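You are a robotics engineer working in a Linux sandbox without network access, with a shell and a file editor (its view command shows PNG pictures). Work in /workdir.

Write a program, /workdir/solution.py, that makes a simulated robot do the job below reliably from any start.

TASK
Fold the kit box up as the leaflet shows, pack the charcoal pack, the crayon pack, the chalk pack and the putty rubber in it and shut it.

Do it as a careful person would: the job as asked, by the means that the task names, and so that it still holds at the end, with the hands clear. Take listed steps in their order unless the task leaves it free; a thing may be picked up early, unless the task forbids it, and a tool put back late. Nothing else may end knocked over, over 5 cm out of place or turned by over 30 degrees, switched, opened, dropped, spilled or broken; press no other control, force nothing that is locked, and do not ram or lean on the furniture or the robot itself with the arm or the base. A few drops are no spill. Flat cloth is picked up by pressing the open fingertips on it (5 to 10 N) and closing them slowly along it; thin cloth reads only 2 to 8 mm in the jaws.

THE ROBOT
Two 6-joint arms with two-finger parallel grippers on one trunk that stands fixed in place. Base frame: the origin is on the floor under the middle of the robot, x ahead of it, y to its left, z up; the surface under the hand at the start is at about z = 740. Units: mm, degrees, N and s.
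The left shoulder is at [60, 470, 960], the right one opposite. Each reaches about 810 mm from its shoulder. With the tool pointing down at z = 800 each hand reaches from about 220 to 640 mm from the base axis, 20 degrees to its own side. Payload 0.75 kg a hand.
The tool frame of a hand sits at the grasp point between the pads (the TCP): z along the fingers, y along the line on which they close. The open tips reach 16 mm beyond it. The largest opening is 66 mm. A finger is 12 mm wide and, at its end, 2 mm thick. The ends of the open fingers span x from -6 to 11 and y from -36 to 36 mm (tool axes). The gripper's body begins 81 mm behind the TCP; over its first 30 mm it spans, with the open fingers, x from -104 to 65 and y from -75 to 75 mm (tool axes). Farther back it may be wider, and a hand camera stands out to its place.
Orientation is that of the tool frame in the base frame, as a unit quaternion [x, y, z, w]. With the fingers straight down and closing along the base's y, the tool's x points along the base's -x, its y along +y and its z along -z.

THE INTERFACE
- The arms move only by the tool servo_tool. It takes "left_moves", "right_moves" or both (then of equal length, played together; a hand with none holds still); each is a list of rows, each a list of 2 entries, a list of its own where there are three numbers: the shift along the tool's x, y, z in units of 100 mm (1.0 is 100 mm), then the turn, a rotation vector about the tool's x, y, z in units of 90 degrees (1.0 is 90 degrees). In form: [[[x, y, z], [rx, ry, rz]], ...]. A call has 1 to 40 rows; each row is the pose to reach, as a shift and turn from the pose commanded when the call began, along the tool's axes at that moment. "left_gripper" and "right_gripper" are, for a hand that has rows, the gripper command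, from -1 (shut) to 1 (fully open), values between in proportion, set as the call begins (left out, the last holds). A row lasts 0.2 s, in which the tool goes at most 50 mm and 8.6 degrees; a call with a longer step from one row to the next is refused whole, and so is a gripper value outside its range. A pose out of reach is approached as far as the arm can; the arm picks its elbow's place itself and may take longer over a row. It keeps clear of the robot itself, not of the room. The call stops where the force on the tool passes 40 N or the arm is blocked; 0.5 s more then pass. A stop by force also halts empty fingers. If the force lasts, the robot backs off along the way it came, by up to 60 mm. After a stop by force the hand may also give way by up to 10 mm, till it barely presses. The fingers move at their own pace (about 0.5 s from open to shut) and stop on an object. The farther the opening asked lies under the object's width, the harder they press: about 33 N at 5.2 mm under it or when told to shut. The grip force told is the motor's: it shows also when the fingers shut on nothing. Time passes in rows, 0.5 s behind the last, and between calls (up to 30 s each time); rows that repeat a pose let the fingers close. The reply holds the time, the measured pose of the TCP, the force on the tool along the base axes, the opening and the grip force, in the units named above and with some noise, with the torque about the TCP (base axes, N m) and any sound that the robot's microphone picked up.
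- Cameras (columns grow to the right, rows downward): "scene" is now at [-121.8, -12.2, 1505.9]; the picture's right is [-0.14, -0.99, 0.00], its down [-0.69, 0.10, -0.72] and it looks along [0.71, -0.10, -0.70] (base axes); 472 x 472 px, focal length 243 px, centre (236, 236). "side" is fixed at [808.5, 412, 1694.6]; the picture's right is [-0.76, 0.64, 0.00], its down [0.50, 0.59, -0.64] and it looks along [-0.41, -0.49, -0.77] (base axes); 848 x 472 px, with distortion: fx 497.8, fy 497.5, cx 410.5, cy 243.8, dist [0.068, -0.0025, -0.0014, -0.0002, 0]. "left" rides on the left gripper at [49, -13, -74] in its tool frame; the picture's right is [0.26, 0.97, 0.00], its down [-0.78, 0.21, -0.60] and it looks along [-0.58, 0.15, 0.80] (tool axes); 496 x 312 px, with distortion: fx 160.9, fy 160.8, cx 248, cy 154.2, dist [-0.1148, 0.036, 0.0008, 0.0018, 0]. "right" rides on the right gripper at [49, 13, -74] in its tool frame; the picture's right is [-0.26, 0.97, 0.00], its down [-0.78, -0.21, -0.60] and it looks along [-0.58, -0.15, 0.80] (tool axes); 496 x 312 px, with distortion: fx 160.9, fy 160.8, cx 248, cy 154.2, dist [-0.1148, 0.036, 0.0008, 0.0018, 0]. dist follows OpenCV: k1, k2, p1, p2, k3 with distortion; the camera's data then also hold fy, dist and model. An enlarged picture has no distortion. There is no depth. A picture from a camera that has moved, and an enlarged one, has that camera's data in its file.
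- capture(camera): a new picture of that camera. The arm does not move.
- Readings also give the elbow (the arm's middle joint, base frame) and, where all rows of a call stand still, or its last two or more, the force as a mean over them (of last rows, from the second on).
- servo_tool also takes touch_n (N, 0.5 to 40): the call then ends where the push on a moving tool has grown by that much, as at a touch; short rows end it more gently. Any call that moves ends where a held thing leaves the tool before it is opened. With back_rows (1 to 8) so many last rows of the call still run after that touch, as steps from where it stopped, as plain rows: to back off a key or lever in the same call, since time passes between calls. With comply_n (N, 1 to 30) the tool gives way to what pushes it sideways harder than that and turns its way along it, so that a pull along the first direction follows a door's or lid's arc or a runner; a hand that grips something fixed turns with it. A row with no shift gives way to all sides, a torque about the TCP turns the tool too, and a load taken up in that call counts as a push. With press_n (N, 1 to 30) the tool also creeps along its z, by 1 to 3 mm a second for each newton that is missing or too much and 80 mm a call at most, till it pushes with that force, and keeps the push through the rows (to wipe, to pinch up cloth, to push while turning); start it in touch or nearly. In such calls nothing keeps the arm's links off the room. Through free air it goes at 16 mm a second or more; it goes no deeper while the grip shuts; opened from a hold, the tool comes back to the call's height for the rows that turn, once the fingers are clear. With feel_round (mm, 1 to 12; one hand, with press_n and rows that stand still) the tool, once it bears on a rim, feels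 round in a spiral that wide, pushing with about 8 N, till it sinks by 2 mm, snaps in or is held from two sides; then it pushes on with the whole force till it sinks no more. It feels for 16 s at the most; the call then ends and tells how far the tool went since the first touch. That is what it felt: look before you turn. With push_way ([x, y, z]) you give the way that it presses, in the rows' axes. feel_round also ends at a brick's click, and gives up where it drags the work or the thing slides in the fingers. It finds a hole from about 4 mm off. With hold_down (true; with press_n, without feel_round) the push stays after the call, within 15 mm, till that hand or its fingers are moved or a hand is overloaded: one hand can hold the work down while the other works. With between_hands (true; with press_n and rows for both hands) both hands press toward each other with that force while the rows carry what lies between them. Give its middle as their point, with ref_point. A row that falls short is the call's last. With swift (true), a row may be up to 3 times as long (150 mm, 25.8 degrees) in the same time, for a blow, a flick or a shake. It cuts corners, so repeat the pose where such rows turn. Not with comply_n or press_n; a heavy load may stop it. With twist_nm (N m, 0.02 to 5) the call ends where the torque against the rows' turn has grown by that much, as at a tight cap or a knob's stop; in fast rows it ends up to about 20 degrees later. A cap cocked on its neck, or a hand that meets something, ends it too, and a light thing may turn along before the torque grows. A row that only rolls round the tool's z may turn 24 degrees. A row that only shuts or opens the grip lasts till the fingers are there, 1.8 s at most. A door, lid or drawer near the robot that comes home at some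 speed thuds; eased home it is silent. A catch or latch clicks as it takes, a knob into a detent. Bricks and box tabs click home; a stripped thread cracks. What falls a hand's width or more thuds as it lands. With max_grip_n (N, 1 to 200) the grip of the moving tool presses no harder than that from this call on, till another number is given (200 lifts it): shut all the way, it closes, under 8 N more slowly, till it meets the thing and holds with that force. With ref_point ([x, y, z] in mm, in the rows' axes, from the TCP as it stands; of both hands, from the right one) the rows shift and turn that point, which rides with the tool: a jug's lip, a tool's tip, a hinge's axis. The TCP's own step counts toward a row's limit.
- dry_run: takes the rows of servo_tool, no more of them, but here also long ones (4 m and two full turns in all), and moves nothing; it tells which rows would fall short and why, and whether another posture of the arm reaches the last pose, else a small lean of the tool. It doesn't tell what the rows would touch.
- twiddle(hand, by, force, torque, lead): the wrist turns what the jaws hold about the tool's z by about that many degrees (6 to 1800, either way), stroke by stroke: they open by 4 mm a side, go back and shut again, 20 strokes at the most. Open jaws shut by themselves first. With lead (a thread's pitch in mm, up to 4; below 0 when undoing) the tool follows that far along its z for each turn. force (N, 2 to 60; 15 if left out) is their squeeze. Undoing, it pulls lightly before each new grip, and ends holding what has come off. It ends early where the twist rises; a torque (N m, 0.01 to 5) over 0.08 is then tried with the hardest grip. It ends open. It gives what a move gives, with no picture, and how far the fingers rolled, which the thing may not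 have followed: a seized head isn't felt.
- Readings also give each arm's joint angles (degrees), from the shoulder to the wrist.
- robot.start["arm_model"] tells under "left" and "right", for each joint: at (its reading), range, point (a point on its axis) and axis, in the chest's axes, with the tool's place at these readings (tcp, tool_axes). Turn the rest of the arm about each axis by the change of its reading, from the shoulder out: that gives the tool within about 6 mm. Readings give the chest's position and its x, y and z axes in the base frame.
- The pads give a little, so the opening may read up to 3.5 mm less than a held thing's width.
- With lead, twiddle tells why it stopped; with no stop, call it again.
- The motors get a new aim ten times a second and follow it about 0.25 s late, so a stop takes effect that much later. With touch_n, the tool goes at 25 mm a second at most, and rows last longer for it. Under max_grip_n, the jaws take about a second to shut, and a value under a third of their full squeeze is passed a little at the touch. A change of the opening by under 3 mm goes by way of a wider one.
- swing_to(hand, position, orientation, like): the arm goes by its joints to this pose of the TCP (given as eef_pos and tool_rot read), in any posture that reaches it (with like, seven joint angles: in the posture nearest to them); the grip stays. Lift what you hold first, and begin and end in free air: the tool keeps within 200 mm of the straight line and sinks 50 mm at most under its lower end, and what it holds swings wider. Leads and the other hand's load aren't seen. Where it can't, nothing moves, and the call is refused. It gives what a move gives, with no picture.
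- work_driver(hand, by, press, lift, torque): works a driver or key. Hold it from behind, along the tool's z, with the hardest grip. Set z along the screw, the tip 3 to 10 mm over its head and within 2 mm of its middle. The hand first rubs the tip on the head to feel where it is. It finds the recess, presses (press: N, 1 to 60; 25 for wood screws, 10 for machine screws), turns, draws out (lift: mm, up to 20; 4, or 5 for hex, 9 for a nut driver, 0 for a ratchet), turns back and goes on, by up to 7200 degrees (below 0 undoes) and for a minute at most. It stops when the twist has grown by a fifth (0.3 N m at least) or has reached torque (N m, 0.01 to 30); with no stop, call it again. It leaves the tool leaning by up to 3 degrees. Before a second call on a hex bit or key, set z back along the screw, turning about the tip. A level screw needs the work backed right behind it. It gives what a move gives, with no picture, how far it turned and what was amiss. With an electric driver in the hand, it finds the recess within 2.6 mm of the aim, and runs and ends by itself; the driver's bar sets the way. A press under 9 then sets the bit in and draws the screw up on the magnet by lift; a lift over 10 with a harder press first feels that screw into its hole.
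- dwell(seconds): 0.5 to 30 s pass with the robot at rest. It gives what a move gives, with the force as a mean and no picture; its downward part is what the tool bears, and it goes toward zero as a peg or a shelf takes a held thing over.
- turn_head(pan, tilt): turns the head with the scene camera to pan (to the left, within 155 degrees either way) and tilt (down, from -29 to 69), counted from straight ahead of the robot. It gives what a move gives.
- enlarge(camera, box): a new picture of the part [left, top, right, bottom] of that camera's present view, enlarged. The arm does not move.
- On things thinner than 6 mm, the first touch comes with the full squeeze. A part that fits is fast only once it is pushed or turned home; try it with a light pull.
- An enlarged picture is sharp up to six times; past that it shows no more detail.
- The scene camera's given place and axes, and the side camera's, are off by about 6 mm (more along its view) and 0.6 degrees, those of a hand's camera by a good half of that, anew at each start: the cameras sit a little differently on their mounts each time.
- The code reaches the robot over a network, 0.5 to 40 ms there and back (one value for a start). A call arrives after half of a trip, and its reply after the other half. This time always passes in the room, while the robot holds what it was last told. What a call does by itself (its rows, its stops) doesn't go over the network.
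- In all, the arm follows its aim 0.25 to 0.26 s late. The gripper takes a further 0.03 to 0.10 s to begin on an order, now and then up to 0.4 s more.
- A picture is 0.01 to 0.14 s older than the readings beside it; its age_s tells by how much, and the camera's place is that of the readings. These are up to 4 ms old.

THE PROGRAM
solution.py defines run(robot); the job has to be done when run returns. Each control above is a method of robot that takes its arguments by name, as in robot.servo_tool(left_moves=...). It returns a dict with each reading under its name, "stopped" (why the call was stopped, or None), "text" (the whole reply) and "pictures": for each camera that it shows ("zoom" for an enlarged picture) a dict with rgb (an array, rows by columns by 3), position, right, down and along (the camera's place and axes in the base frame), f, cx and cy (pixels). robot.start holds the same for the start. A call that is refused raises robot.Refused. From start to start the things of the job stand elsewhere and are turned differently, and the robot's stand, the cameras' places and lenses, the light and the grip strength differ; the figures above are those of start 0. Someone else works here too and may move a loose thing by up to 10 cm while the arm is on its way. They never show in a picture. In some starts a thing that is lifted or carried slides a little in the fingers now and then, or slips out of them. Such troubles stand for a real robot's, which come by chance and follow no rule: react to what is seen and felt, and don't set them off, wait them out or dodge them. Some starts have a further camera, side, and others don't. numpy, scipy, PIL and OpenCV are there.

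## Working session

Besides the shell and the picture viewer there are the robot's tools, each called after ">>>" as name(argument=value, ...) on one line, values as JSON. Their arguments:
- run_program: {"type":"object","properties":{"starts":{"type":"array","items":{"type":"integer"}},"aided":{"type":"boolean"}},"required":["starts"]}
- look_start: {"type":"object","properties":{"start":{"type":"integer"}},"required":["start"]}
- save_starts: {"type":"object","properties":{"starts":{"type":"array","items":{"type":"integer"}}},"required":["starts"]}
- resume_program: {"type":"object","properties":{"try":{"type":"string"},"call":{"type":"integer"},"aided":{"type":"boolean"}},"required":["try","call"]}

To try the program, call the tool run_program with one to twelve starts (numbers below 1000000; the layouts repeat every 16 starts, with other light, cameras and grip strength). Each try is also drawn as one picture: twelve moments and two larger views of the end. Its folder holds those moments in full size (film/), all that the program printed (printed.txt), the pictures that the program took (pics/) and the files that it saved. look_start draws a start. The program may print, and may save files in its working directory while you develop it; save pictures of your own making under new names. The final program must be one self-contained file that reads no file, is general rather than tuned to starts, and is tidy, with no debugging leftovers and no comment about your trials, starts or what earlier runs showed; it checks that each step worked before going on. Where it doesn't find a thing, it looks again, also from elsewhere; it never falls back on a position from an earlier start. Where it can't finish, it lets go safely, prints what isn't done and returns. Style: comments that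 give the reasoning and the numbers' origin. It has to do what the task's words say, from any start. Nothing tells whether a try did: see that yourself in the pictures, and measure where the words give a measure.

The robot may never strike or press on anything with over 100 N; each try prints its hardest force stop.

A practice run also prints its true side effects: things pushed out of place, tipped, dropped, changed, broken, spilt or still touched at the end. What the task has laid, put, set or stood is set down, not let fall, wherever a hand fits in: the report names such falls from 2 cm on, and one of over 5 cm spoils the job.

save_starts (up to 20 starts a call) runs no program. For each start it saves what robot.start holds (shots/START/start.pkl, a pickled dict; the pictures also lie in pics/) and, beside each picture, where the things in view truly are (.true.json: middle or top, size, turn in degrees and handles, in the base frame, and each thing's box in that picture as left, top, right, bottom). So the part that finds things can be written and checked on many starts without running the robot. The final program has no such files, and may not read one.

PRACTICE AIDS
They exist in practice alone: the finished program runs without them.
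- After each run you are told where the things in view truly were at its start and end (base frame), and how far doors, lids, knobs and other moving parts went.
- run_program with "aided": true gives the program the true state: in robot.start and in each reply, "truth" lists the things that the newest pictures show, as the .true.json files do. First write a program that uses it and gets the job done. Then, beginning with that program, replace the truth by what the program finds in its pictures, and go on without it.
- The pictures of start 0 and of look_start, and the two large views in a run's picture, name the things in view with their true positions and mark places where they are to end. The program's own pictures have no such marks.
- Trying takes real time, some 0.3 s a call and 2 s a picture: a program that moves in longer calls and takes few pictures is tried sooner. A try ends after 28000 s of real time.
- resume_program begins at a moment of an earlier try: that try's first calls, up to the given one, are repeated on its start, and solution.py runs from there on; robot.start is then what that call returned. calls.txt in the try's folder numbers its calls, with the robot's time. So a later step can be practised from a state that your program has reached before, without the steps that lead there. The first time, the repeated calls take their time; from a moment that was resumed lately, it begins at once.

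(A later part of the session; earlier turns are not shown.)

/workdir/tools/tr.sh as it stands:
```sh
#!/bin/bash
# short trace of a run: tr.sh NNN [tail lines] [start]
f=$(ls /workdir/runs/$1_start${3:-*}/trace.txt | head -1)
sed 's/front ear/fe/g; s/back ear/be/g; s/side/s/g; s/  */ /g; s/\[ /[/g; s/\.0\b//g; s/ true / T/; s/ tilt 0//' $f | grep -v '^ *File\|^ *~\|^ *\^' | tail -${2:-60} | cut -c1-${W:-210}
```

```bash
cd /workdir && cat src/g_lid.py src/i_job.py
```

```text
# While a fingertip pushes the lid over: angles of back wall and lid, the tip's distance from the lid's crease, and the
# tilt of the tool.  The back wall bends first, as it has the longer lever.
SWING = [(5, 0, 165, 58), (45, 8, 165, 58), (85, 14, 125, 52), (90, 35, 100, 46), (90, 60, 85, 42)]


class Closer(Folder):

    def plan_lift(self, box):
        def maker(name, flip, lean):
            def pose(angle, away=0.):
                """The fingertips reach 24 mm down on either side of a wing, and turn with it."""
                b = box.but({'back': angle})
                (_, out, up), sign, a = b.crease(name), np.sign(PANELS[name][1][0]), b.angles[name]
                R = tool_frame(-out * cosd(a) - up * sind(a), flip * out) @ about_y(lean)
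                return tip_at(b.on(name, sign * 113, 285) - away * R[:, 2], R), b
            return pose

        start = box.angles['back']
        strokes = [Plan(hand, [(make(start, 40)[0], box), make(start), make(30), make(60)], 30, abs(lean) / 15, make)
                   for hand, name, flip, lean in product(self.hands, ('wing+', 'wing-'), (1, -1), (0, 18, -18, 32, -32))
                   for make in [maker(name, flip, lean)]]
        return self.best_pair(strokes, ['wing+', 'wing-'], *self.anchors('back', [box]))

    def lift_lid(self):
        """Raises the back wall and the lid by one of its wings, so far that the fingers can then get under it."""
        box = self.known.box
        stroke, hold = self.plan_lift(box)
        hand, pose, start = stroke.hand, stroke.make, box.angles['back']
        spot = self.take_places(stroke, hold, stroke.stations[0][0])
        self.held_move(hand, spot, [pose(start)[0]])
        self.held_move(hand, spot, [hand.aim] * 5, 0, max_grip_n=15)
        self.trace(hand, 'pinched', ['back', 'lid'], True)
        self.held_move(hand, spot, [pose(angle)[0] for angle in np.r_[start:60:4, [60] * 25]], step=16)
        self.trace(hand, 'lifted', ['back', 'lid', 'wing+', 'wing-'], True)
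        self.held_move(hand, spot, [pose(angle)[0] for angle in np.arange(56, 37, -4)], step=16)
        self.held_move(hand, spot, [hand.aim] * 4 + [pose(38, 45)[0]], 30, step=15, max_grip_n=200)
        self.let_go()
        self.known.set_crease('back', 13, 6)
        self.known.set_crease('lid', 0, 4)
        self.unsettle('back ear+', 'back ear-')

    def plan_swing(self, box):
        forward = box.way(0, -1)

        def maker(u, heading, lean):
            def swing(stage, force=0., clear=0.):
                back, lid, far, tilt = along_table(SWING, stage)
                b = box.but({'back': back, 'lid': lid})
                R, normal = turn(lean * forward) @ tilted(forward, tilt, 1) @ about_z(heading), b.frames['lid'][0][:, 2]
                # While the lid is low, its end lies on the side of the fingers.
                under = (193 - far) * np.tan(np.arcsin(max(0, -normal @ R[:, 2])))
                return against(b.on('lid', u, 154.6 + far, -HALF), normal, R, 0, force, under + clear), b
            return swing

        first = np.interp(box.angles['back'] + box.angles['lid'], [row[0] + row[1] for row in SWING], range(len(SWING)))
        strokes = [Plan(hand, [(shifted(make(first, 0, 4)[0], -45 * forward), box)]
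                        + [make(stage) for stage in range(min(int(first) + 1, 4), len(SWING))], 0, abs(lean) / 10 + abs(u) / 30, make)
                   for hand, u, heading, lean in product(self.hands, (0, 40, -40), (90, -90), (0, 20, -20))
                   for make in [maker(u, heading, lean)]]
        return first, *self.best_pair(strokes, ['lid', 'flap'], *self.anchors('back', [b for _, b in strokes[0].stations]))

    def plan_prop(self, box):
        forward = box.way(0, -1)

        def maker(heading, last):
            def prop(angle, clear=0.):
                b = box.but({'back': angle})
                R = tilted(forward, np.interp(angle, (40, 88), (58, last)), 1) @ about_z(heading)
                point = b.on('back', 0, np.interp(angle, (40, 88), (147, 132)), -HALF)
                return against(point, b.frames['back'][0][:, 2], R, 0, 2, clear), b
            return prop

        start = min(box.angles['back'], 80)
        strokes = [Plan(hand, [(shifted(make(start, 4)[0], -45 * forward), box), make(start), make(88)], 45, abs(last - 30) / 5, make)
                   for hand, heading, last in product(self.hands, (90, -90), (20, 30, 42)) for make in [maker(heading, last)]]
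        return start, *self.best_pair(strokes, NAMES, *self.anchors('back', [b for _, b in strokes[0].stations]))

    def plan_tuck(self, box):
        backward = box.way(0, 1)

        def maker(flip, lean):
            def corner(lid, opening=None, tilt=None, force=0.):
                """One fingertip lies on the lid; the other bends the flap to 105 degrees unless an opening is given."""
                b = box.but({'back': 88, 'lid': lid + 2, 'flap': 105})
                upper, lower = b.on('lid', 0, 312, -HALF), b.on('flap', 0, 377, -HALF)
                if tilt is None:
                    tilt = np.degrees(np.arctan2((upper - lower) @ UP, (upper - lower) @ backward))
                opening = opening or np.linalg.norm(upper - lower)
                R = tilted(backward, tilt, flip) @ about_y(lean)
                return tip_at(upper + 3 * abs(sind(lean)) * UP, R, flip * opening / 2, -force * UP), b, opening
            return corner

        tucks = [Plan(hand, [make(60, 64)[:2], make(80)[:2], make(90, 64, 8)[:2]], 64, abs(lean) / 6, make)
                 for hand, flip, lean in product(self.hands, (1, -1), (0, 12, -12)) for make in [maker(flip, lean)]]
        stops = [Plan(hand, [(against(box.at(0, 104, 30), -backward, R, 0), tucks[0].stations[0][1])], 45, abs(tilt - 30) / 5)
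                 for hand, tilt, heading in product(self.hands, (20, 30, 42), (90, -90))
                 for R in [tilted(-backward, tilt, 1) @ about_z(heading)]]
        return self.best_pair(tucks, NAMES, stops, NAMES)

    def shut_lid(self):
        """Pushes the lid over from behind.  One hand then takes it, and the other goes down to keep the back wall up."""
        box = self.known.box
        (first, stroke, hold), (tuck, stop) = self.plan_swing(box), self.plan_tuck(box)
        rear, swing, front, corner, backward = stroke.hand, stroke.make, tuck.hand, tuck.make, box.way(0, 1)
        spot = self.take_places(stroke, hold, stroke.stations[0][0])
        names = ['back', 'lid', 'flap']
        self.held_move(rear, spot, [swing(first, 0, 4)[0]])
        self.held_move(rear, spot, [swing(k, 2)[0] for k in np.r_[first:4:.125, [4] * 3]], step=16)
        for name, angle in (('back', 90), ('lid', 60)):
            self.known.set_crease(name, angle)
        self.trace(rear, 'swung', names, True)
        self.take_lid(front, corner, 60)
        behind = stop.stations[0][0]
        self.move(rear, [shifted(rear.aim, 20 * UP + 40 * backward)])
        self.travel(rear, shifted(behind, 30 * UP + 30 * backward), stop.opening)
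        self.move(rear, [shifted(behind, 12 * backward), behind], step=12)
        self.trace(rear, 'stop', names, True)
        self.tuck_lid(front, corner)

    def shut_lid_again(self):
        """A lid that has sprung open is bent so far that a push on it would jam its wings on the ears.

        So one hand pushes the back wall itself up.
        """
        box = self.known.box
        (first, stroke, hold), (tuck, _) = self.plan_prop(box), self.plan_tuck(box)
        rear, prop = stroke.hand, stroke.make
        spot = self.take_places(stroke, hold, stroke.stations[0][0])
        self.held_move(rear, spot, [prop(first, 4)[0]] + [prop(angle)[0] for angle in np.r_[first:88:4, [88] * 3]])
        self.known.set_crease('back', 88)
        self.trace(rear, 'propped', ['back', 'lid', 'flap'], True)
        self.take_lid(tuck.hand, tuck.make, min(box.angles['lid'] - 12, 60))
        self.tuck_lid(tuck.hand, tuck.make)

    def take_lid(self, hand, corner, angle):
        """Brings the open fingers from the front wall round the lid's front edge, and with it down to 63 degrees."""
        start = corner(angle, 64)[0]
        self.move(hand, [shifted(hand.aim, 0), shifted(hand.aim, 25 * UP - 50 * self.known.box.way(0, 1))])
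        self.travel(hand, shifted(start, -40 * start.R[:, 2] + 15 * UP), 64)
        self.move(hand, [shifted(start, 15 * UP)] + [corner(lid, 64)[0] for lid in np.arange(63, angle, -4)[::-1]], step=12)
        self.trace(hand, 'taken', ['back', 'lid', 'flap'], True)

    def tuck_lid(self, front, corner):
        """Bends the flap in, so that it passes the front wall, and presses the lid home."""
        names = ['back', 'lid', 'flap']
        rear = self.other(front)
        for opening in (55, corner(64)[2]):
            self.move(front, [corner(64, opening)[0]] * 2, opening)
        self.trace(front, 'bent', names, True)
        for a, b in ((64, 74), (74, 80)):
            self.move(front, [corner(lid)[0] for lid in np.linspace(a, b, 5)], step=6)
            self.trace(front, 'tucked %d' % b, names, True)
        self.move(front, [corner(80, corner(80)[2], 8)[0]])
        self.move(front, [corner(81, 64, 8)[0]] * 2, 64)
        self.trace(front, 'opened', names, True)
        self.move(front, [corner(90, 64, 8, 3)[0]] * 20, step=6)
        self.trace(front, 'home', names, True)
        self.move(front, [corner(90, 64, 8)[0], corner(85, 64, 8)[0]], step=4)
        self.trace(front, 'off', names, True)
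        self.move(rear, [shifted(rear.aim, self.known.box.way(0, 15))])
        self.let_go()
        self.known.set_crease('lid', 90, 6)


# ---------------------------------------------------------------------------------------------------- the job
# For each kind of panel: the angle at which it is to rest, the least that will do, and what is added to the angle at
# which it is held for the give of fingers and box.  The wings lean in a little, so as to pass the sides; the flap
# stays short of square, since only its rubbing on the inner wall keeps the lid shut.
FOLDS = {'side': (91, 87, 3), 'ear': (87, 78, 0), 'wing': (98, 90, -1), 'flap': (77, 66, -1)}
# How the front wall and the lid may stand after a step, whether it has worked or not.
FRONT_STATES = [dict(zip(FRONT, angles)) for angles in ((0, 0, 6), (42, 1, 10), (50, 53, 50), (90, 80, 100), (90, 90, 90))]
LID_STATES = [dict(back=back, lid=lid) for back, lid in (
    (0, 0), (13, 0), (2, 12), (12, 74), (30, 15), (50, 25), (50, 50), (50, 60), (70, 55), (88, 63), (88, 78), (89, 91))]
# A step: its name, the creases that it moves (None if it leaves the box alone), a function that raises NoPlan for a box
# on which it cannot be done, and the function that does it.
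Step = namedtuple('Step', 'name creases plan act')
MOST_TRIES = 10
# Where the base best lies (x, and y toward its front) for both arms to reach all of the blank, and later all of the box.
FOLDING_PLACE, PACKING_PLACE = (424, 60), (404, 25)


class Job(Packer):
    """Looks at the box, takes the step that is due by the leaflet, and looks again."""

    def __init__(self, robot):
        super().__init__(robot)
        self.tries, self.held, self.folded = Counter(), {}, set()
        self.looked = self.placed = self.squared = self.pressed = self.packed = False
        self.seatings, self.step, self.home = 0, None, FOLDING_PLACE

    def panel_steps(self, names):
        """Steps for those of the panels that do not stand yet, the ones far from the robot first."""
        box, steps = self.known.box, []
        for name in sorted(names, key=lambda name: -box.crease(name)[0][0]):
            angle, (wanted, least, give) = box.angles[name], FOLDS[name.strip('+-').split()[-1]]
            if angle >= least:
                self.folded.add(name)
            # A crease has some play, which other steps take up.
            if name in self.folded and angle > least - 15:
                continue
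            held = held_for(wanted) + give
            if name in self.held and angle > wanted - 25:
                held = min(self.held[name] + 1.3 * (wanted - angle), 172)
            creases = [crease for crease in CREASES if hangs_on(crease, name) or crease == PANELS[name][0]]
            if 'ear' in name and angle < -20 and self.tries['hook ' + name] <= 1 + self.tries['fold ' + name]:
                steps.append(Step('hook ' + name, creases, partial(self.plan_hook, name=name), partial(self.hook_ear, name)))
            elif 'ear' not in name and angle < (10 if self.tries['crack ' + name] <= self.tries['fold ' + name] else 5):
                steps.append(Step('crack ' + name, [name], partial(self.plan_panel, name=name, held=held),
                                  partial(self.crack, name)))
            else:
                plan = partial(self.plan_ear if 'ear' in name else self.plan_sweep, name=name, held=held)
                steps.append(Step('fold ' + name, creases, plan, partial(self.fold, name, wanted, held)))
        return steps

    def plan_panel(self, box, name, held):
        """A place for a crack has to do for the sweep too; the crack shoves the box by 10 mm."""
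        self.plan_crack(box, name)
        shoved = box.origin - 10 * box.crease(name)[1]
        self.plan_sweep(Box(*shoved[:2], box.yaw, {**box.angles, name: 11}), name, held)

    def fold(self, name, wanted, held):
        (self.fold_ear if 'ear' in name else self.sweep)(name, wanted, held)
        self.held[name] = held

    def front_steps(self):
        box = self.known.box
        if stands(box):
            # The wall soon springs open if its tabs are not in, so after four seatings it counts without the two clicks.
            if self.pressed and (self.clicks >= 2 or self.seatings >= 4):
                self.front_home = True
                for name in CREASES:
                    if name in FRONT or 'side' in name or 'front ear' in name:
                        self.known.set_crease(name, 89.5, .7)
                return []
            if not self.pressed:
                return [Step('press the front', FRONT, self.plan_press, self.press)]
            return [Step('seat the front', FRONT, self.plan_roll, self.roll)]
        self.clicks = self.seatings = 0
        if not self.squared and box.angles['front'] < 70:
            return [Step('square the sides', ['side+', 'side-'], self.plan_square, self.square)]
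        if box.angles['front'] > 28:
            return [Step('roll the front', FRONT, self.plan_roll, self.roll)]
        if box.angles['front'] + box.angles['inner'] < 4.5 and self.tries['crack inner'] < 2 * self.tries['raise the front'] + 3:
            return [Step('crack inner', FRONT, partial(self.plan_crack, name='inner'), partial(self.crack, 'inner'))]
        return [Step('raise the front', FRONT, self.plan_raise, self.raise_front)]

    def square(self):
        self.square_sides()
        self.squared = True

    def roll(self):
        self.plan_roll(self.known.box)
        self.pressed = self.squared = False
        self.roll_front()
        self.seatings += 1

    def press(self):
        self.press_front()
        self.pressed = True

    def plan_rest(self, box):
        """The box stays where it is packed, so the place has to do for all that is left."""
        for name, slot in self.slots(box).items():
            if name not in self.stowed:
                self.plan_carry(slot, [(slot, 0)], box)
        self.plan_lift(box)
        self.plan_shut(box.but({'back': 13}))

    def plan_shut(self, box):
        self.plan_swing(box)
        self.plan_tuck(box)

    def pack(self, name):
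        box = self.known.box
        if not self.stowed:
            self.plan_rest(box)
        slot = self.slots(box)[name]
        self.plan_carry(slot, [(slot, 0)], box)
        try:
            self.stow(name)
        except NoPlan:
            origin = self.packs[name].origin
            if self.in_box(origin):      # it lies too close to a wall for a finger
                self.slide(name, [(slot.origin - origin) * [1, 1, 0]] * 2)
            else:                        # it takes a leaning grip where it lies, and an upright one in the box
                self.set_aside(name, box)

    def count_packs(self):
        """All four packs have to be seen in the box, and clear of the lid's way, before it is shut."""
        self.unsettle('back ear+', 'back ear-')
        views = self.look()
        for name in PACKS:
            fits = [fit_pack(view, view.pose(self.known.state), self.packs[name], self.known.box) for view in views]
            del self.stowed[name], self.packs[name]
            for found in filter(None, fits):
                if name not in self.stowed:
                    self.packs[name] = found
                    self.enter(found)
        self.packed = len(self.stowed) == len(PACKS)

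    def pack_steps(self):
        if self.home != PACKING_PLACE:
            self.home, self.placed = PACKING_PLACE, False
        for name in self.slots(self.known.box):
            if name not in self.stowed:
                return [Step('pack the ' + name, None, self.plan_rest, partial(self.pack, name))]
        return [] if self.packed else [Step('count the packs', None, None, self.count_packs)]

    def lid_steps(self):
        angles = self.known.box.angles
        if angles['back'] > 80 and angles['back'] + angles['lid'] > 176:
            return []
        if angles['lid'] > 35:
            return [Step('shut the lid again', ['back', 'lid', 'flap'], self.plan_prop, self.shut_lid_again)]
        if angles['back'] > 7:
            return [Step('shut the lid', ['back', 'lid', 'flap'], self.plan_shut, self.shut_lid)]
        # An ear that stands out by 15 degrees jams the rising wall.  The packs leave just room to take up its play.
        lifts = self.tries['lift the lid']
        return [Step('nudge ' + name, [name], partial(self.plan_ear, name=name, held=104), partial(self.fold_ear, name, 87, 104))
                for name in ('back ear+', 'back ear-') if angles[name] < 80 + 5 * lifts and self.tries['nudge ' + name] <= lifts
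                ] or [Step('lift the lid', ['back', 'lid'], self.plan_lift, self.lift_lid)]

    def due(self):
        """The steps that may come next."""
        missing = [name for name in PACKS if name not in self.packs]
        if missing:
            return [Step('find the ' + missing[0], None, None, partial(self.seek, missing[0]))]
        if not self.front_home or len(self.folded) < 9:
            home = self.places()[0]
            for name, pack in self.packs.items():
                if self.intrusion(pack, home) > 12 and self.tries['move the ' + name] < 3:
                    return [Step('move the ' + name, None, None, partial(self.set_aside, name, home))]
        steps = []
        if not self.front_home:
            steps = (self.panel_steps(['side+', 'side-']) or self.panel_steps([name for name in CREASES if 'ear' in name])
                     or self.front_steps())
        if not self.packed:
            steps = steps or self.panel_steps(['wing+', 'wing-', 'flap']) or self.pack_steps()
        return steps or self.lid_steps()

    def places(self):
        """Places for the box between the arms and clear of the leaflet, those with most room for both arms first."""
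        box = self.known.box
        toward, found = np.sign(box.way(0, -1)[1]), []
        for x, y, yaw in product(range(354, 455, 10), (25, 60, 90, 125), range(-15, 16, 5)):
            place = Box(x, toward * y, 90 + toward * (90 + yaw), box.angles)
            if self.leaflet_gap((place.edges()[0], 0)) > 11 and x - 130 > self.table[0]:
                found.append((abs(x - self.home[0]) / 10 + abs(y - self.home[1]) / 20 + abs(yaw) / 4, place))
        if not found:
            raise Trouble('there is no room for the box')
        return [place for _, place in sorted(found, key=lambda entry: entry[0])]

    def relocate(self, steps):
        """Slides the box to where one of the steps can be done, if possible even when it lands a little off."""
        box = self.known.box
        packs = [pack for name, pack in self.packs.items() if name not in self.stowed]
        places = [place for place in self.places() if all(
            np.min(box.toward(place, k).gaps(pack.spheres())) > 6 for pack in packs for k in (.25, .5, .75, 1))]
        errors = [(0, 0, 0), (4, 2, 1), (-4, 2, -1), (2, -2, -1)]
        for count, step, place in product((4, 2, 1), [step for step in steps if step.plan], places):
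            there = np.abs(place.edges()[0] - box.edges()[0]).max() < 8
            if there and self.placed:
                continue
            try:
                for error in errors[:count]:
                    step.plan(Box(*np.add(error, [*place.origin[:2], place.yaw]), box.angles))
            except NoPlan:
                continue
            if there:
                self.placed = self.looked = True
                return
            for share in (1, .6, .3):    # a long way may take more than one hold
                try:
                    (self.tow if self.stowed else self.drag)(box.toward(place, share))
                except NoPlan:
                    continue
                self.placed = share == 1
                return
        raise Trouble('there is no place where the hands can ' + steps[0].name)

    def take(self, steps):
        """Does the first of the steps that can be done where the box is, or else moves the box."""
        for step in steps:
            self.step, self.failures = step, self.tries[step.name]
            if self.failures >= MOST_TRIES:
                return False
            if self.placed or not step.plan:
                self.tries[step.name] += 1
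                self.looked = step.creases is None
                try:
                    step.act()
                    self.step = None
                    return True
                except NoPlan:
                    if not step.plan:
                        raise
                    self.tries[step.name] -= 1
        self.step, self.failures, self.looked = None, 0, False
        self.tries['move the box to ' + steps[0].name] += 1
        if self.tries['move the box to ' + steps[0].name] > MOST_TRIES:
            return False
        self.relocate(steps)
        return True

    def withdraw(self):
        """After trouble: a pack goes back to where it was taken, the fingers let go, and the hands rise."""
        for hand in self.hands:
            hand.restart()
        for hand in self.hands:
            if hand.load and hand.width > 12:
                try:
                    self.set_down(hand, hand.load.taken)
                except Trouble:
                    self.drop_off(hand)
            hand.load = None
        for hand, shift in product(sorted(self.hands, key=lambda hand: -hand.opening), (0, 15, 30, 35)):
            try:
                if not shift and hand.opening < hand.width + 1 and hand.width > 1.5:
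                    self.move(hand, [hand.aim] * 3, min(hand.width + 20, OPEN), max_grip_n=200)
                elif shift and hand.aim.p[2] < TABLE + 200 and self.clearance(hand, hand.aim) < 60:
                    self.move(hand, [hand.in_reach(shifted(hand.aim, shift * unit(UP - .5 * hand.aim.R[:, 2])))], max_grip_n=200)
            except Trouble:
                pass

    def drop_off(self, hand):
        """Lays a load that cannot be taken anywhere down right under the hand."""
        try:
            self.move(hand, [hand.in_reach(shifted(hand.aim, (hand.load.taken.p[2] - hand.aim.p[2]) * UP))], touch_n=12)
        except Trouble:
            pass
        try:
            self.release(hand)
        except Trouble:
            pass

    def advance(self):
        """Looks if need be and takes one step; False when there is none to take."""
        if not self.tints:
            self.calibrate()
        elif not self.looked:
            self.look(LID_STATES if self.packed else [] if self.front_home or not self.tries['crack inner'] else FRONT_STATES)
        self.looked = True
        steps = self.due()
        self.left = [step.name for step in steps]
        return bool(steps) and self.take(steps)

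    def work(self):
        self.left, troubles = ['find the box'], 0
        while troubles < 40:
            try:
                if not self.advance():
                    break
            except Trouble as trouble:
                print('%s: %s' % (self.step.name if self.step else 'between steps', trouble))
                for name in self.step and self.step.creases or ():
                    self.known.loosen(CREASE_AT + CREASES.index(name), 12)
                self.withdraw()
                self.looked, self.step, troubles = False, None, troubles + 1
        try:
            self.park_both()
        except Trouble:
            self.withdraw()
        print('Not done: %s, and what comes after that.' % ', '.join(self.left) if self.left else 'The box is packed and shut.')


def run(robot):
    Job(robot).work()
```

```bash
cd /workdir && W=230 tools/tr.sh 078 2000 433 | awk '/lift the lid/{f=1} f' | head -90
```

```text
== 851 t=1693 real=2029 lift the lid
[855] confirm 0.1 353/402 155/184
[860] r pinched: e [-2. -1. -0.] F [8. 3. 6.] w 2.3 g 16 lid=0
[863] r lifted: e [-1. 1. 0.] F [6. 10. -2.] w 2.2 g 16 lid=9 wing+=94 tilt 1
[875] look [435. 53.] 184 err [3.3 -5.7] 0.1 | be+ 89/85 | back 11/12 | lid -2/-3
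== 875 t=1741 real=2074 shut the lid
[879] confirm 1 276/360 128/143
[885] r swung: e [-1. -1. 1.] F [9. 6. 2.] w 0 g 24 back=90 lid=58 flap=76
[889] l taken: e [-1. 1. 2.] F [-2. 2. 5.] w 64 g 0 back=90 lid=63 flap=82
[893] r stop: e [2. 0. 0.] F [9. 5. 4.] w 45.2 g 0 back=90 lid=64 flap=83
ABORTING SHUT
[896] l bent: e [-0. -3. -0.] F [9. -10. 0.] w 42 g 1 back=89 lid=65 flap=102
[898] l tucked 74: e [-2. -1. 1.] F [-1. -0. 4.] w 42.2 g 0 back=89 lid=75 flap=105
[900] l tucked 80: e [-2. -1. 1.] F [-2. 0. 5.] w 42.3 g 1 back=89 lid=81 flap=107
[903] l opened: e [0. 0. 0.] F [-10. 11. -3.] w 64.2 g 0 back=89 lid=82 flap=94
[905] l home: e [1. -1. -1.] F [-3. 3. -4.] w 64.1 g 0 back=89 lid=82 flap=94
[907] l off: e [1. -2. -1.] F [-1. -0. -5.] w 64.1 g 0 back=89 lid=82 flap=94
[918] look [435. 54.] 184 err [5.5 -7.1] -0.8 | back 50/47 | lid 49/48 | wing+ 94/90 | flap 78/70
== 918 t=1818 real=2172 shut the lid again
[922] confirm 0.4 195/341 54/234
shut the lid again: the box has been moved
[922] withdraw
[935] look [433. 55.] 185 err [3.6 -6.3] -0.3 | be+ 89/? | wing+ 94/89 | flap 74/69
== 935 t=1848 real=2209 shut the lid again
[939] confirm 0.2 312/358 143/222
[943] r propped: e [-0. 2. -1.] F [9. 9. 2.] w 45 g 0 back=83 lid=48 flap=69
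shut the lid again: a pose is out of reach
[944] withdraw
[961] LOOK FAILED [404. 56.] 233 err [-23. -22.] 47.7 | be+ 51/87 | back 88/50 | lid 84/46 | wing+ 94/89 | flap 74/69
[974] look [430. 75.] 184 err [1.2 -20.6] 5.4 | be+ 50/88 | top 85/90 | inner 103/90 | back 48/37 | lid 48/58 | wing+ 95/87 | flap 3/70
== 974 t=1910 real=2281 shut the lid again
[978] confirm 0 20/380 0/255
shut the lid again: the box has been moved
[978] withdraw
[991] look [447. 92.] 184 err [3.4 -3.2] -0.3 | fe- 87/? | be+ 49/86 | top 82/90 | inner 105/90 | back 39/? | lid 51/48 | wing+ 91/87 | flap 66/74
== 991 t=1938 real=2311 shut the lid again
[995] confirm 2.1 327/408 149/230
[999] r propped: e [-1. 2. 0.] F [11. 10. 2.] w 45.1 g 0 back=90 lid=50 flap=74
[1003] l taken: e [-0. 17. 35.] F [-4. 10. 19.] w 65 g 5 back=73 lid=57 flap=78
[1006] l bent: e [-4. 8. 32.] F [13. -12. 20.] w 56.1 g 27 back=76 lid=57 flap=82 tilt 1
[1008] l tucked 74: e [-7. 19. 47.] F [5. 1. 36.] w 48.8 g 26 back=78 lid=58 flap=101
STOP 1009 stopped in row 5 (left hand): the force on the tool passed its limit at 40 N (the readings are from after the stop); the commanded pose is now the measured one ['shut_lid_again:1853', 'tuck_lid:2592', 'tuck_lid:1871', 'm
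shut the lid again: stopped in row 5 (left hand): the force on the tool passed its limit at 40 N (the readings are from after the stop); the commanded pose is now the measured one
[1009] withdraw
[1029] LOOK FAILED [404. 116.] 232 err [-39. -24.] 47.7 | s+ 88/91 | fe- 87/90 | be+ 49/88 | top 82/89 | inner 105/90 | back 88/50 | wing+ 91/90 | flap 66/77
[1042] LOOK FAILED [432. 112.] 256 err [-11. -28.] 71.7 | s+ 66/91 | s- 66/91 | be+ 120/88 | be- 117/88 | top 82/89 | inner 105/90 | back 48/52 | lid 51/50 | wing- 120/100 | flap -12/77
[1059] LOOK FAILED [428. 152.] 208 err [-15. 12.] 23.7 | s+ 66/91 | fe- 102/90 | be+ 39/88 | be- 24/88 | top 82/89 | inner 105/90 | back 48/? | wing+ 30/90 | wing- 57/100 | flap -12/77
between steps: the pictures do not fit the box
[1059] withdraw
[1074] look [447. 137.] 183 err [4.1 -3.5] -0.6 | fe+ 84/90 | fe- 102/90 | be+ 39/88 | be- 50/88 | top 77/89 | inner 112/90 | back 51/52 | lid 62/50 | wing+ 83/90 | wing- -9/100 | flap -14/77
== 1074 t=2065 real=2445 shut the lid again
[1078] confirm 1.8 206/305 202/259
[1082] r propped: e [-1. 3. -1.] F [11. 11. 2.] w 45.3 g 0 back=86 lid=50
[1086] l taken: e [-1. 1. 0.] F [-9. 6. -2.] w 64.6 g 0 back=67 lid=49 flap=78
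[1089] l bent: e [0. -0. -1.] F [10. -6. 1.] w 42.1 g 0 back=67 lid=49 flap=78
[1091] l tucked 74: e [-1. 1. 1.] F [-2. 1. 4.] w 42.1 g 0 back=67 lid=49
[1093] l tucked 80: e [-1. -0. 2.] F [-3. 1. 4.] w 42.1 g 0 back=67 lid=49
[1096] l opened: e [-0. -1. -2.] F [-10. 8. -4.] w 64.2 g 0 back=67 lid=49
[1098] l home: e [-0. 1. 9.] F [2. -1. 24.] w 64.1 g 0 back=67 lid=49
[1100] l off: e [1. -1. -2.] F [2. -1. -5.] w 64.2 g 0 back=67 lid=49
[1111] LOOK FAILED [440. 120.] 183 err [-2. -108.] 3.4 | fe+ 84/90 | fe- 39/90 | be+ 63/88 | be- 50/88 | top 123/89 | inner 112/90 | back 88/36 | lid 54/44 | wing+ 83/90 | wing- -9/100 | flap -14/78
[1124] LOOK FAILED [432. 204.] 231 err [-11. -25.] 51.4 | s+ 57/91 | s- 78/91 | fe+ 84/90 | fe- 39/90 | be+ 63/88 | be- 120/88 | front 111/90 | top 75/89 | inner 112/90 | back 50/38 | lid 54/42 | wing+ 24/90 | wing- -9/100 | flap 
[1141] LOOK FAILED [432. 236.] 204 err [-37. 4.] 14.4 | s+ 114/91 | s- 78/91 | fe+ 84/90 | fe- 123/90 | be+ -60/88 | be- 54/88 | front 111/90 | top 75/89 | inner 112/90 | back 9/38 | lid 54/50 | wing+ 132/88 | wing- -9/100 | flap 
between steps: the pictures do not fit the box
[1141] withdraw
[1157] look [477. 231.] 194 err [2.4 0.6] -0.7 | s+ 112/91 | fe+ 85/90 | fe- 123/90 | be+ -4/87 | be- 55/87 | front 96/90 | top 61/89 | inner 111/90 | back 14/? | lid 46/35 | wing+ 139/88 | wing- 15/100 | flap 9/71
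== 1157 t=2204 real=2589 shut the lid again
between steps: there is no place where the hands can shut the lid again
[1157] withdraw
[1170] look [478. 229.] 194 err [3. -0.9] -0.7 | fe- 121/90 | be+ -3/87 | be- 79/87 | front 94/90 | top 50/89 | inner 116/90 | back 16/25 | lid 45/? | wing+ 140/? | wing- 46/? | flap -13/71
== 1170 t=2235 real=2626 shut the lid again
between steps: there is no place where the hands can shut the lid again
[1170] withdraw
[1183] look [478. 229.] 194 err [3.1 -1.2] -0.6 | fe- 121/90 | be+ -3/87 | be- 79/? | front 94/90 | top 50/89 | inner 117/90 | back 16/25 | wing+ 140/88 | flap -11/71
== 1183 t=2265 real=2663 shut the lid again
between steps: there is no place where the hands can shut the lid again
[1183] withdraw
[1197] look [478. 229.] 194 err [3.5 -1.2] -0.6 | fe- 121/90 | be+ -2/87 | be- 79/87 | front 94/90 | top 50/89 | inner 116/90 | back 16/25 | wing+ 141/88 | flap -11/71
== 1197 t=2294 real=2705 shut the lid again
between steps: there is no place where the hands can shut the lid again
[1197] withdraw
[1211] look [479. 229.] 194 err [3.5 -0.9] -0.7 | fe- 121/90 | be+ -2/87 | be- 79/87 | front 94/90 | top 49/89 | inner 116/90 | back 16/25 | wing+ 141/88 | flap -12/71
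== 1211 t=2325 real=2745 shut the lid again
between steps: there is no place where the hands can shut the lid again
[1211] withdraw
[1225] look [478. 229.] 194 err [3.2 -1.1] -0.7 | fe- 120/90 | be+ -1/87 | be- 79/87 | front 94/90 | top 49/89 | inner 116/90 | back 16/25 | lid 44/35 | wing+ 142/88 | wing- 48/100 | flap -15/71
== 1225 t=2360 real=2790 shut the lid again
between steps: there is no place where the hands can shut the lid again
[1225] withdraw
[1240] look [479. 229.] 194 err [3.7 -1.2] -0.7 | fe- 120/90 | be+ -1/87 | be- 80/87 | front 94/90 | top 51/89 | inner 117/90 | back 17/25 | lid 44/35 | wing+ 143/88 | wing- 49/? | flap -15/?
```

```bash
cd /workdir && W=230 tools/tr.sh 078 2000 437 | awk '/lift the lid/{f=1} f' | head -60; tail -3 runs/078_start437/printed.txt
```

```text
== 889 t=1823 real=2115 lift the lid
[893] confirm 0.4 295/417 128/181
[898] r pinched: e [-2. -2. -0.] F [4. 2. 4.] w 2.1 g 17 lid=-0
[900] r lifted: e [-1. 2. -1.] F [6. 9. -3.] w 2.1 g 17 lid=8 wing+=98 tilt 1
[912] look [413. 35.] 181 err [-2.5 -0.1] 0 | be+ 92/87 | top 88/91 | back 10/12 | lid -1/-3 | wing+ 97/97 | wing- 103/89
== 912 t=1869 real=2176 shut the lid
[916] confirm 0.7 312/362 123/140
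[922] r swung: e [-1. -1. 0.] F [7. 7. 4.] w 0 g 26 back=90 lid=59 flap=80
[926] l taken: e [-1. -1. 0.] F [-1. 2. 4.] w 64.1 g 0 back=90 lid=63 flap=85
[930] r stop: e [-1. 1. 0.] F [7. 5. 2.] w 44.8 g 0 back=90 lid=64 flap=85
ABORTING SHUT
[933] l bent: e [-1. -2. -0.] F [9. -8. 1.] w 42 g 0 back=88 lid=67 flap=107
[935] l tucked 74: e [0. -1. -1.] F [-1. 0. 4.] w 41.9 g 1 back=88 lid=77 flap=108
[937] l tucked 80: e [0. -1. -1.] F [-1. -1. 4.] w 41.9 g 0 back=88 lid=78 flap=108
[940] l opened: e [1. 1. -1.] F [-9. 9. -1.] w 64.1 g 0 back=90 lid=75 flap=81
[942] l home: e [1. -1. -3.] F [-6. 6. -2.] w 64.1 g 0 back=90 lid=76 flap=81
[944] l off: e [1. -1. -3.] F [-1. 3. -4.] w 64.1 g 0 back=90 lid=76 flap=81
[955] look [413. 35.] 181 err [-2.3 -0.1] 0 | be+ 93/87 | be- 88/? | top 88/91 | back 52/50 | lid 43/45 | wing- 103/89
== 955 t=1946 real=2264 shut the lid again
[959] confirm 0.8 307/343 186/248
[963] r propped: e [-3. 2. -1.] F [8. 8. 2.] w 44.4 g 0 back=82 lid=45
shut the lid again: a pose is out of reach
[964] withdraw
[982] LOOK FAILED [384. 36.] 229 err [-29. -17.] 48 | be+ 93/87 | top 88/91 | back 88/49 | lid 43/43 | wing- 103/89
[995] look [410. 62.] 271 err [-3.4 8.5] 91.1 | s+ 22/90 | be+ 99/87 | be- 91/87 | front 134/90 | top 88/91 | back 95/45 | lid 84/41 | wing+ -10/96 | wing- 101/89 | flap 86/81
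The box is packed and shut.
== 997 t=2019 real=2331 end
```

```bash
cd /workdir && for s in 434 435 436 438 439 440 442 446 448; do echo "##### $s $(grep -h '^pick' runs/078_start$s/trace.txt)"; W=150 tools/tr.sh 078 2000 $s | awk '/count the packs/{f=1} f' | grep '^==\|^[a-z].*: \|ABORT\|^ char\|tow to' | sed 's/ real=[0-9]*//' | head -16; done
```

```text
##### 434 pick 20
== 717 t=1448 count the packs
 char u-67..68 v-64..-28 err 2 -1 True cray u-34..64 v-14..38 err 1 -1 True chal u-76..12 v51..97 err -1 -1 True putt u25..65 v53..99 err 0 -2 True
== 725 t=1465 lift the lid
== 749 t=1512 shut the lid
== 794 t=1604 end
##### 435 pick 4
== 729 t=1448 count the packs
 char u-72..63 v58..94 err -1 -0 True cray u-65..36 v-14..43 err -1 -1 True chal u-16..71 v-63..-18 err 5 -2 True putt u-66..-25 v-62..-15 err 2 -1 Tr
== 737 t=1463 nudge be+
== 760 t=1502 nudge be-
== 783 t=1541 lift the lid
== 807 t=1593 shut the lid
== 856 t=1689 end
##### 436 pick 23
== 726 t=1462 count the packs
 char u-66..70 v-73..-33 err 3 -1 True cray u-38..60 v-21..33 err 2 -0 True chal u-68..18 v50..96 err -7 -0 True putt u25..65 v45..91 err 0 -1 True
== 734 t=1478 pack the putty rubber
== 751 t=1511 count the packs
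 char u-65..71 v-73..-33 err 2 -1 True cray u-37..61 v-20..32 err 1 -0 True chal u-76..10 v51..97 err -3 2 False putt u23..63 v47..93 err -3 -0 True
== 759 t=1525 pack the chalk pack
== 774 t=1551 count the packs
 char u-65..71 v-73..-33 err 2 -1 True cray u-37..61 v-20..32 err 1 -0 True chal u-72..14 v49..93 err -7 -1 True putt u23..63 v47..93 err -3 -0 True
== 782 t=1567 lift the lid
== 806 t=1614 shut the lid
ABORTING SHUT
== 862 t=1716 shut the lid again
shut the lid again: a pose is out of reach
between steps: the pictures do not fit the box
== 963 t=1916 shut the lid again
== 1001 t=1991 shut the lid again
##### 438 pick 3
== 812 t=1624 count the packs
 char u-65..70 v-66..-30 err 3 -0 True cray u-36..62 v-16..36 err 1 -1 True chal u-72..14 v49..95 err 1 -0 True putt u24..64 v48..94 err -3 -1 True
== 820 t=1641 pack the crayon pack
== 834 t=1666 count the packs
 char u-65..70 v-68..-32 err 3 -0 True cray u-38..60 v-18..36 err 2 -0 True chal u-72..14 v49..95 err -6 -0 True putt u24..64 v48..94 err -3 -1 True
== 843 t=1684 ex tow
tow to [422.2 57.9] 186
== 860 t=1713 lift the lid
== 884 t=1761 shut the lid
ABORTING SHUT
== 957 t=1889 shut the lid again
shut the lid again: a pose is out of reach
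== 997 t=1964 shut the lid again
shut the lid again: stopped in row 15 (left hand): the force on the tool passed its limit at 40 N (the readings are from after the stop); the commande
between steps: the pictures do not fit the box
== 1103 t=2162 shut the lid again
##### 439 pick 17
== 712 t=1458 count the packs
 char u-67..69 v-67..-29 err 2 -1 True cray u-39..59 v-17..37 err 0 -1 True chal u-74..12 v49..93 err -4 -1 True putt u23..63 v52..98 err 0 -2 True
== 720 t=1472 pack the charcoal pack
== 734 t=1494 count the packs
 char u-68..68 v-64..-26 err 3 -1 True cray u-40..60 v-15..41 err 0 -0 True chal u-74..12 v48..92 err -5 -0 True putt u23..63 v51..97 err -2 -1 True
== 743 t=1510 lift the lid
== 767 t=1559 shut the lid
ABORTING SHUT
== 810 t=1641 shut the lid again
shut the lid again: a pose is out of reach
between steps: the pictures do not fit the box
between steps: the pictures do not fit the box
between steps: the pictures do not fit the box
between steps: the pictures do not fit the box
between steps: the pictures do not fit the box
between steps: the pictures do not fit the box
##### 440 pick 7
== 808 t=1590 count the packs
 char u-70..66 v-72..-32 err 4 -1 True cray u-31..67 v-19..33 err 2 -1 True chal u-71..15 v48..92 err -4 -1 True putt u27..67 v45..91 err -3 -1 True
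== 816 t=1603 pack the putty rubber
== 831 t=1630 count the packs
 char u-70..66 v-72..-32 err 3 0 True cray u-32..67 v-20..34 err 1 0 True chal u-79..8 v48..95 err -0 -2 True putt u25..65 v49..95 err -1 -0 True
== 839 t=1644 nudge be+
== 862 t=1686 nudge be-
== 885 t=1726 lift the lid
== 909 t=1773 shut the lid
ABORTING SHUT
== 952 t=1852 shut the lid again
shut the lid again: a pose is out of reach
== 992 t=1918 shut the lid again
shut the lid again: a pose is out of reach
== 1032 t=1988 shut the lid again
shut the lid again: stopped in row 5 (left hand): the force on the tool passed its limit at 40 N (the readings are from after the stop); the commanded
##### 442 pick 16
== 772 t=1599 count the packs
 char u-66..70 v-66..-28 err 2 -1 True cray u-34..64 v-19..35 err 1 -0 True chal u-72..14 v47..93 err -6 1 False putt u25..65 v46..92 err -4 -2 True
== 780 t=1615 pack the chalk pack
== 795 t=1640 count the packs
 char u-66..70 v-66..-28 err 2 -1 True cray u-35..65 v-20..36 err 2 -1 True chal u-69..17 v46..92 err -9 -1 True putt u25..65 v46..92 err -3 -2 True
== 803 t=1656 nudge be+
== 826 t=1696 nudge be-
== 849 t=1738 lift the lid
== 873 t=1788 shut the lid
shut the lid: stopped in row 10 (right hand): the force on the tool passed its limit at 40 N (the readings are from after the stop); the commanded pos
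between steps: the pictures do not fit the box
between steps: the pictures do not fit the box
between steps: the pictures do not fit the box
between steps: the pictures do not fit the box
between steps: the pictures do not fit the box
between steps: the pictures do not fit the box
##### 446 pick 23
== 805 t=1633 count the packs
 char u-69..67 v-66..-28 err 2 -1 True cray u-33..65 v-21..31 err 3 -1 True chal u-74..13 v48..93 err -5 -2 True putt u24..64 v48..94 err -3 -1 True
== 813 t=1647 pack the putty rubber
== 828 t=1673 count the packs
 char u-69..67 v-66..-28 err 2 -1 True cray u-32..66 v-21..31 err 1 -1 True chal u-78..9 v47..92 err 1 0 True putt u24..64 v45..91 err -1 0 True
== 836 t=1688 lift the lid
== 860 t=1737 shut the lid
ABORTING SHUT
== 916 t=1846 shut the lid again
shut the lid again: a pose is out of reach
== 956 t=1925 shut the lid again
shut the lid again: stopped in row 17 (left hand): the force on the tool passed its limit at 41 N (the readings are from after the stop); the commande
== 997 t=2016 shut the lid again
== 1034 t=2076 shut the lid again
between steps: the pictures do not fit the box
between steps: the pictures do not fit the box
##### 448 pick 7
== 858 t=1681 count the packs
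 char u-68..67 v-66..-30 err 2 -0 True cray u-33..67 v-21..34 err 2 0 True chal u-75..13 v44..92 err -3 0 True putt u25..65 v45..91 err -2 -0 True
== 866 t=1694 pack the putty rubber
== 881 t=1719 count the packs
 char u-68..68 v-66..-28 err 3 -1 True cray u-32..68 v-20..35 err 1 -0 True chal u-78..9 v47..92 err 0 -7 False putt u24..64 v50..96 err -1 -1 True
== 889 t=1734 pack the chalk pack
== 904 t=1758 count the packs
 char u-68..68 v-66..-28 err 2 -1 True cray u-32..68 v-20..35 err 1 -1 True chal u-76..11 v49..94 err 1 -2 True putt u24..64 v50..96 err -3 -1 True
== 912 t=1772 nudge be+
== 935 t=1814 nudge be-
== 958 t=1857 lift the lid
== 982 t=1902 shut the lid
ABORTING SHUT
== 1055 t=2039 shut the lid again
shut the lid again: a pose is out of reach
== 1095 t=2107 shut the lid again
```

```bash
cd /workdir && W=200 tools/tr.sh 078 2000 447 | grep '^==\|^[a-z].*: \|STOP\|LOOK F' | sed 's/ real=[0-9]*//' | cut -c1-150 | head -90
```

```text
== 40 t=82 move the crayon pack
== 53 t=101 crack s-, crack s+
== 71 t=152 crack s-, crack s+
== 93 t=197 crack s-, crack s+
STOP 104 stopped in row 6 (left hand): the held thing left the tool; the commanded pose is now the measured one ['take:2517', 'take:2303', 'crack:1424
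== 118 t=242 fold s-, crack s+
== 142 t=307 crack s+
== 160 t=360 crack s+
== 182 t=399 fold s+
== 205 t=459 fold s+
== 228 t=512 hook be-, hook fe-, hook be+, hook fe+
== 247 t=557 fold be-, hook fe-, hook be+, hook fe+
== 266 t=598 fold be-, fold fe-, hook be+, hook fe+
== 289 t=645 fold s-
== 312 t=701 fold be-, hook be+, hook fe+
== 333 t=749 fold be-, fold be+, hook fe+
== 356 t=794 fold be-, hook fe+
== 375 t=832 fold be-, fold fe+
== 393 t=866 fold be-, fold fe+
== 416 t=911 fold be-
== 434 t=951 fold be-
== 457 t=1001 fold s-
== 480 t=1058 square the ss
== 499 t=1094 crack inner
== 521 t=1131 raise the front
== 543 t=1176 roll the front
STOP 561 stopped in row 2 (right hand): the force on the tool passed its limit at 40 N (the readings are from after the stop); the commanded pose is n
roll the front: stopped in row 2 (right hand): the force on the tool passed its limit at 40 N (the readings are from after the stop); the commanded po
== 580 t=1228 square the ss
== 599 t=1261 roll the front
STOP 611 stopped in row 5 (left hand): the force on the tool passed its limit at 42 N (the readings are from after the stop); the commanded pose is no
roll the front: stopped in row 5 (left hand): the force on the tool passed its limit at 42 N (the readings are from after the stop); the commanded pos
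== 630 t=1305 square the ss
== 649 t=1336 roll the front
STOP 659 stopped in row 9 (left hand): the held thing left the tool; the commanded pose is now the measured one ['roll:2166', 'roll_front:1662', 'foll
STOP 662 stopped in row 5 (left hand): the force on the tool passed its limit at 40 N (the readings are from after the stop); the commanded pose is no
roll the front: stopped in row 5 (left hand): the force on the tool passed its limit at 40 N (the readings are from after the stop); the commanded pos
== 681 t=1384 square the ss
== 700 t=1416 roll the front
STOP 710 stopped in row 4 (left hand): the held thing left the tool; the commanded pose is now the measured one ['roll:2166', 'roll_front:1662', 'foll
STOP 713 stopped in row 5 (left hand): the force on the tool passed its limit at 45 N (the readings are from after the stop); the commanded pose is no
roll the front: stopped in row 5 (left hand): the force on the tool passed its limit at 45 N (the readings are from after the stop); the commanded pos
== 732 t=1460 square the ss
== 752 t=1501 roll the front
STOP 764 stopped in row 5 (left hand): the force on the tool passed its limit at 42 N (the readings are from after the stop); the commanded pose is no
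roll the front: stopped in row 5 (left hand): the force on the tool passed its limit at 42 N (the readings are from after the stop); the commanded pos
== 783 t=1547 square the ss
square the ss: the box has been moved
== 799 t=1574 square the ss
== 818 t=1605 roll the front
STOP 828 stopped in row 8 (left hand): the held thing left the tool; the commanded pose is now the measured one ['roll:2166', 'roll_front:1662', 'foll
STOP 829 stopped in row 5 (left hand): the held thing left the tool; the commanded pose is now the measured one ['roll_front:1662', 'follow:1656', 'he
STOP 834 stopped in row 8 (left hand): the held thing left the tool; the commanded pose is now the measured one ['roll:2166', 'roll_front:1673', 'foll
== 863 t=1688 square the ss
== 882 t=1723 roll the front
STOP 892 stopped in row 6 (left hand): the held thing left the tool; the commanded pose is now the measured one ['roll:2166', 'roll_front:1662', 'foll
STOP 906 stopped in row 8 (left hand): the force on the tool passed its limit at 40 N (the readings are from after the stop); the commanded pose is no
roll the front: stopped in row 8 (left hand): the force on the tool passed its limit at 40 N (the readings are from after the stop); the commanded pos
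== 925 t=1788 square the ss
== 944 t=1820 roll the front
STOP 954 stopped in row 4 (left hand): the held thing left the tool; the commanded pose is now the measured one ['roll:2166', 'roll_front:1662', 'foll
STOP 968 stopped in row 7 (left hand): the force on the tool passed its limit at 40 N (the readings are from after the stop); the commanded pose is no
roll the front: stopped in row 7 (left hand): the force on the tool passed its limit at 40 N (the readings are from after the stop); the commanded pos
== 987 t=1888 square the ss
== 1006 t=1923 roll the front
STOP 1016 stopped in row 12 (left hand): the held thing left the tool; the commanded pose is now the measured one ['roll:2166', 'roll_front:1662', 'fo
STOP 1021 stopped in row 7 (left hand): the held thing left the tool; the commanded pose is now the measured one ['roll:2166', 'roll_front:1673', 'fol
== 1050 t=2007 square the ss
== 1052 t=2014 end
```

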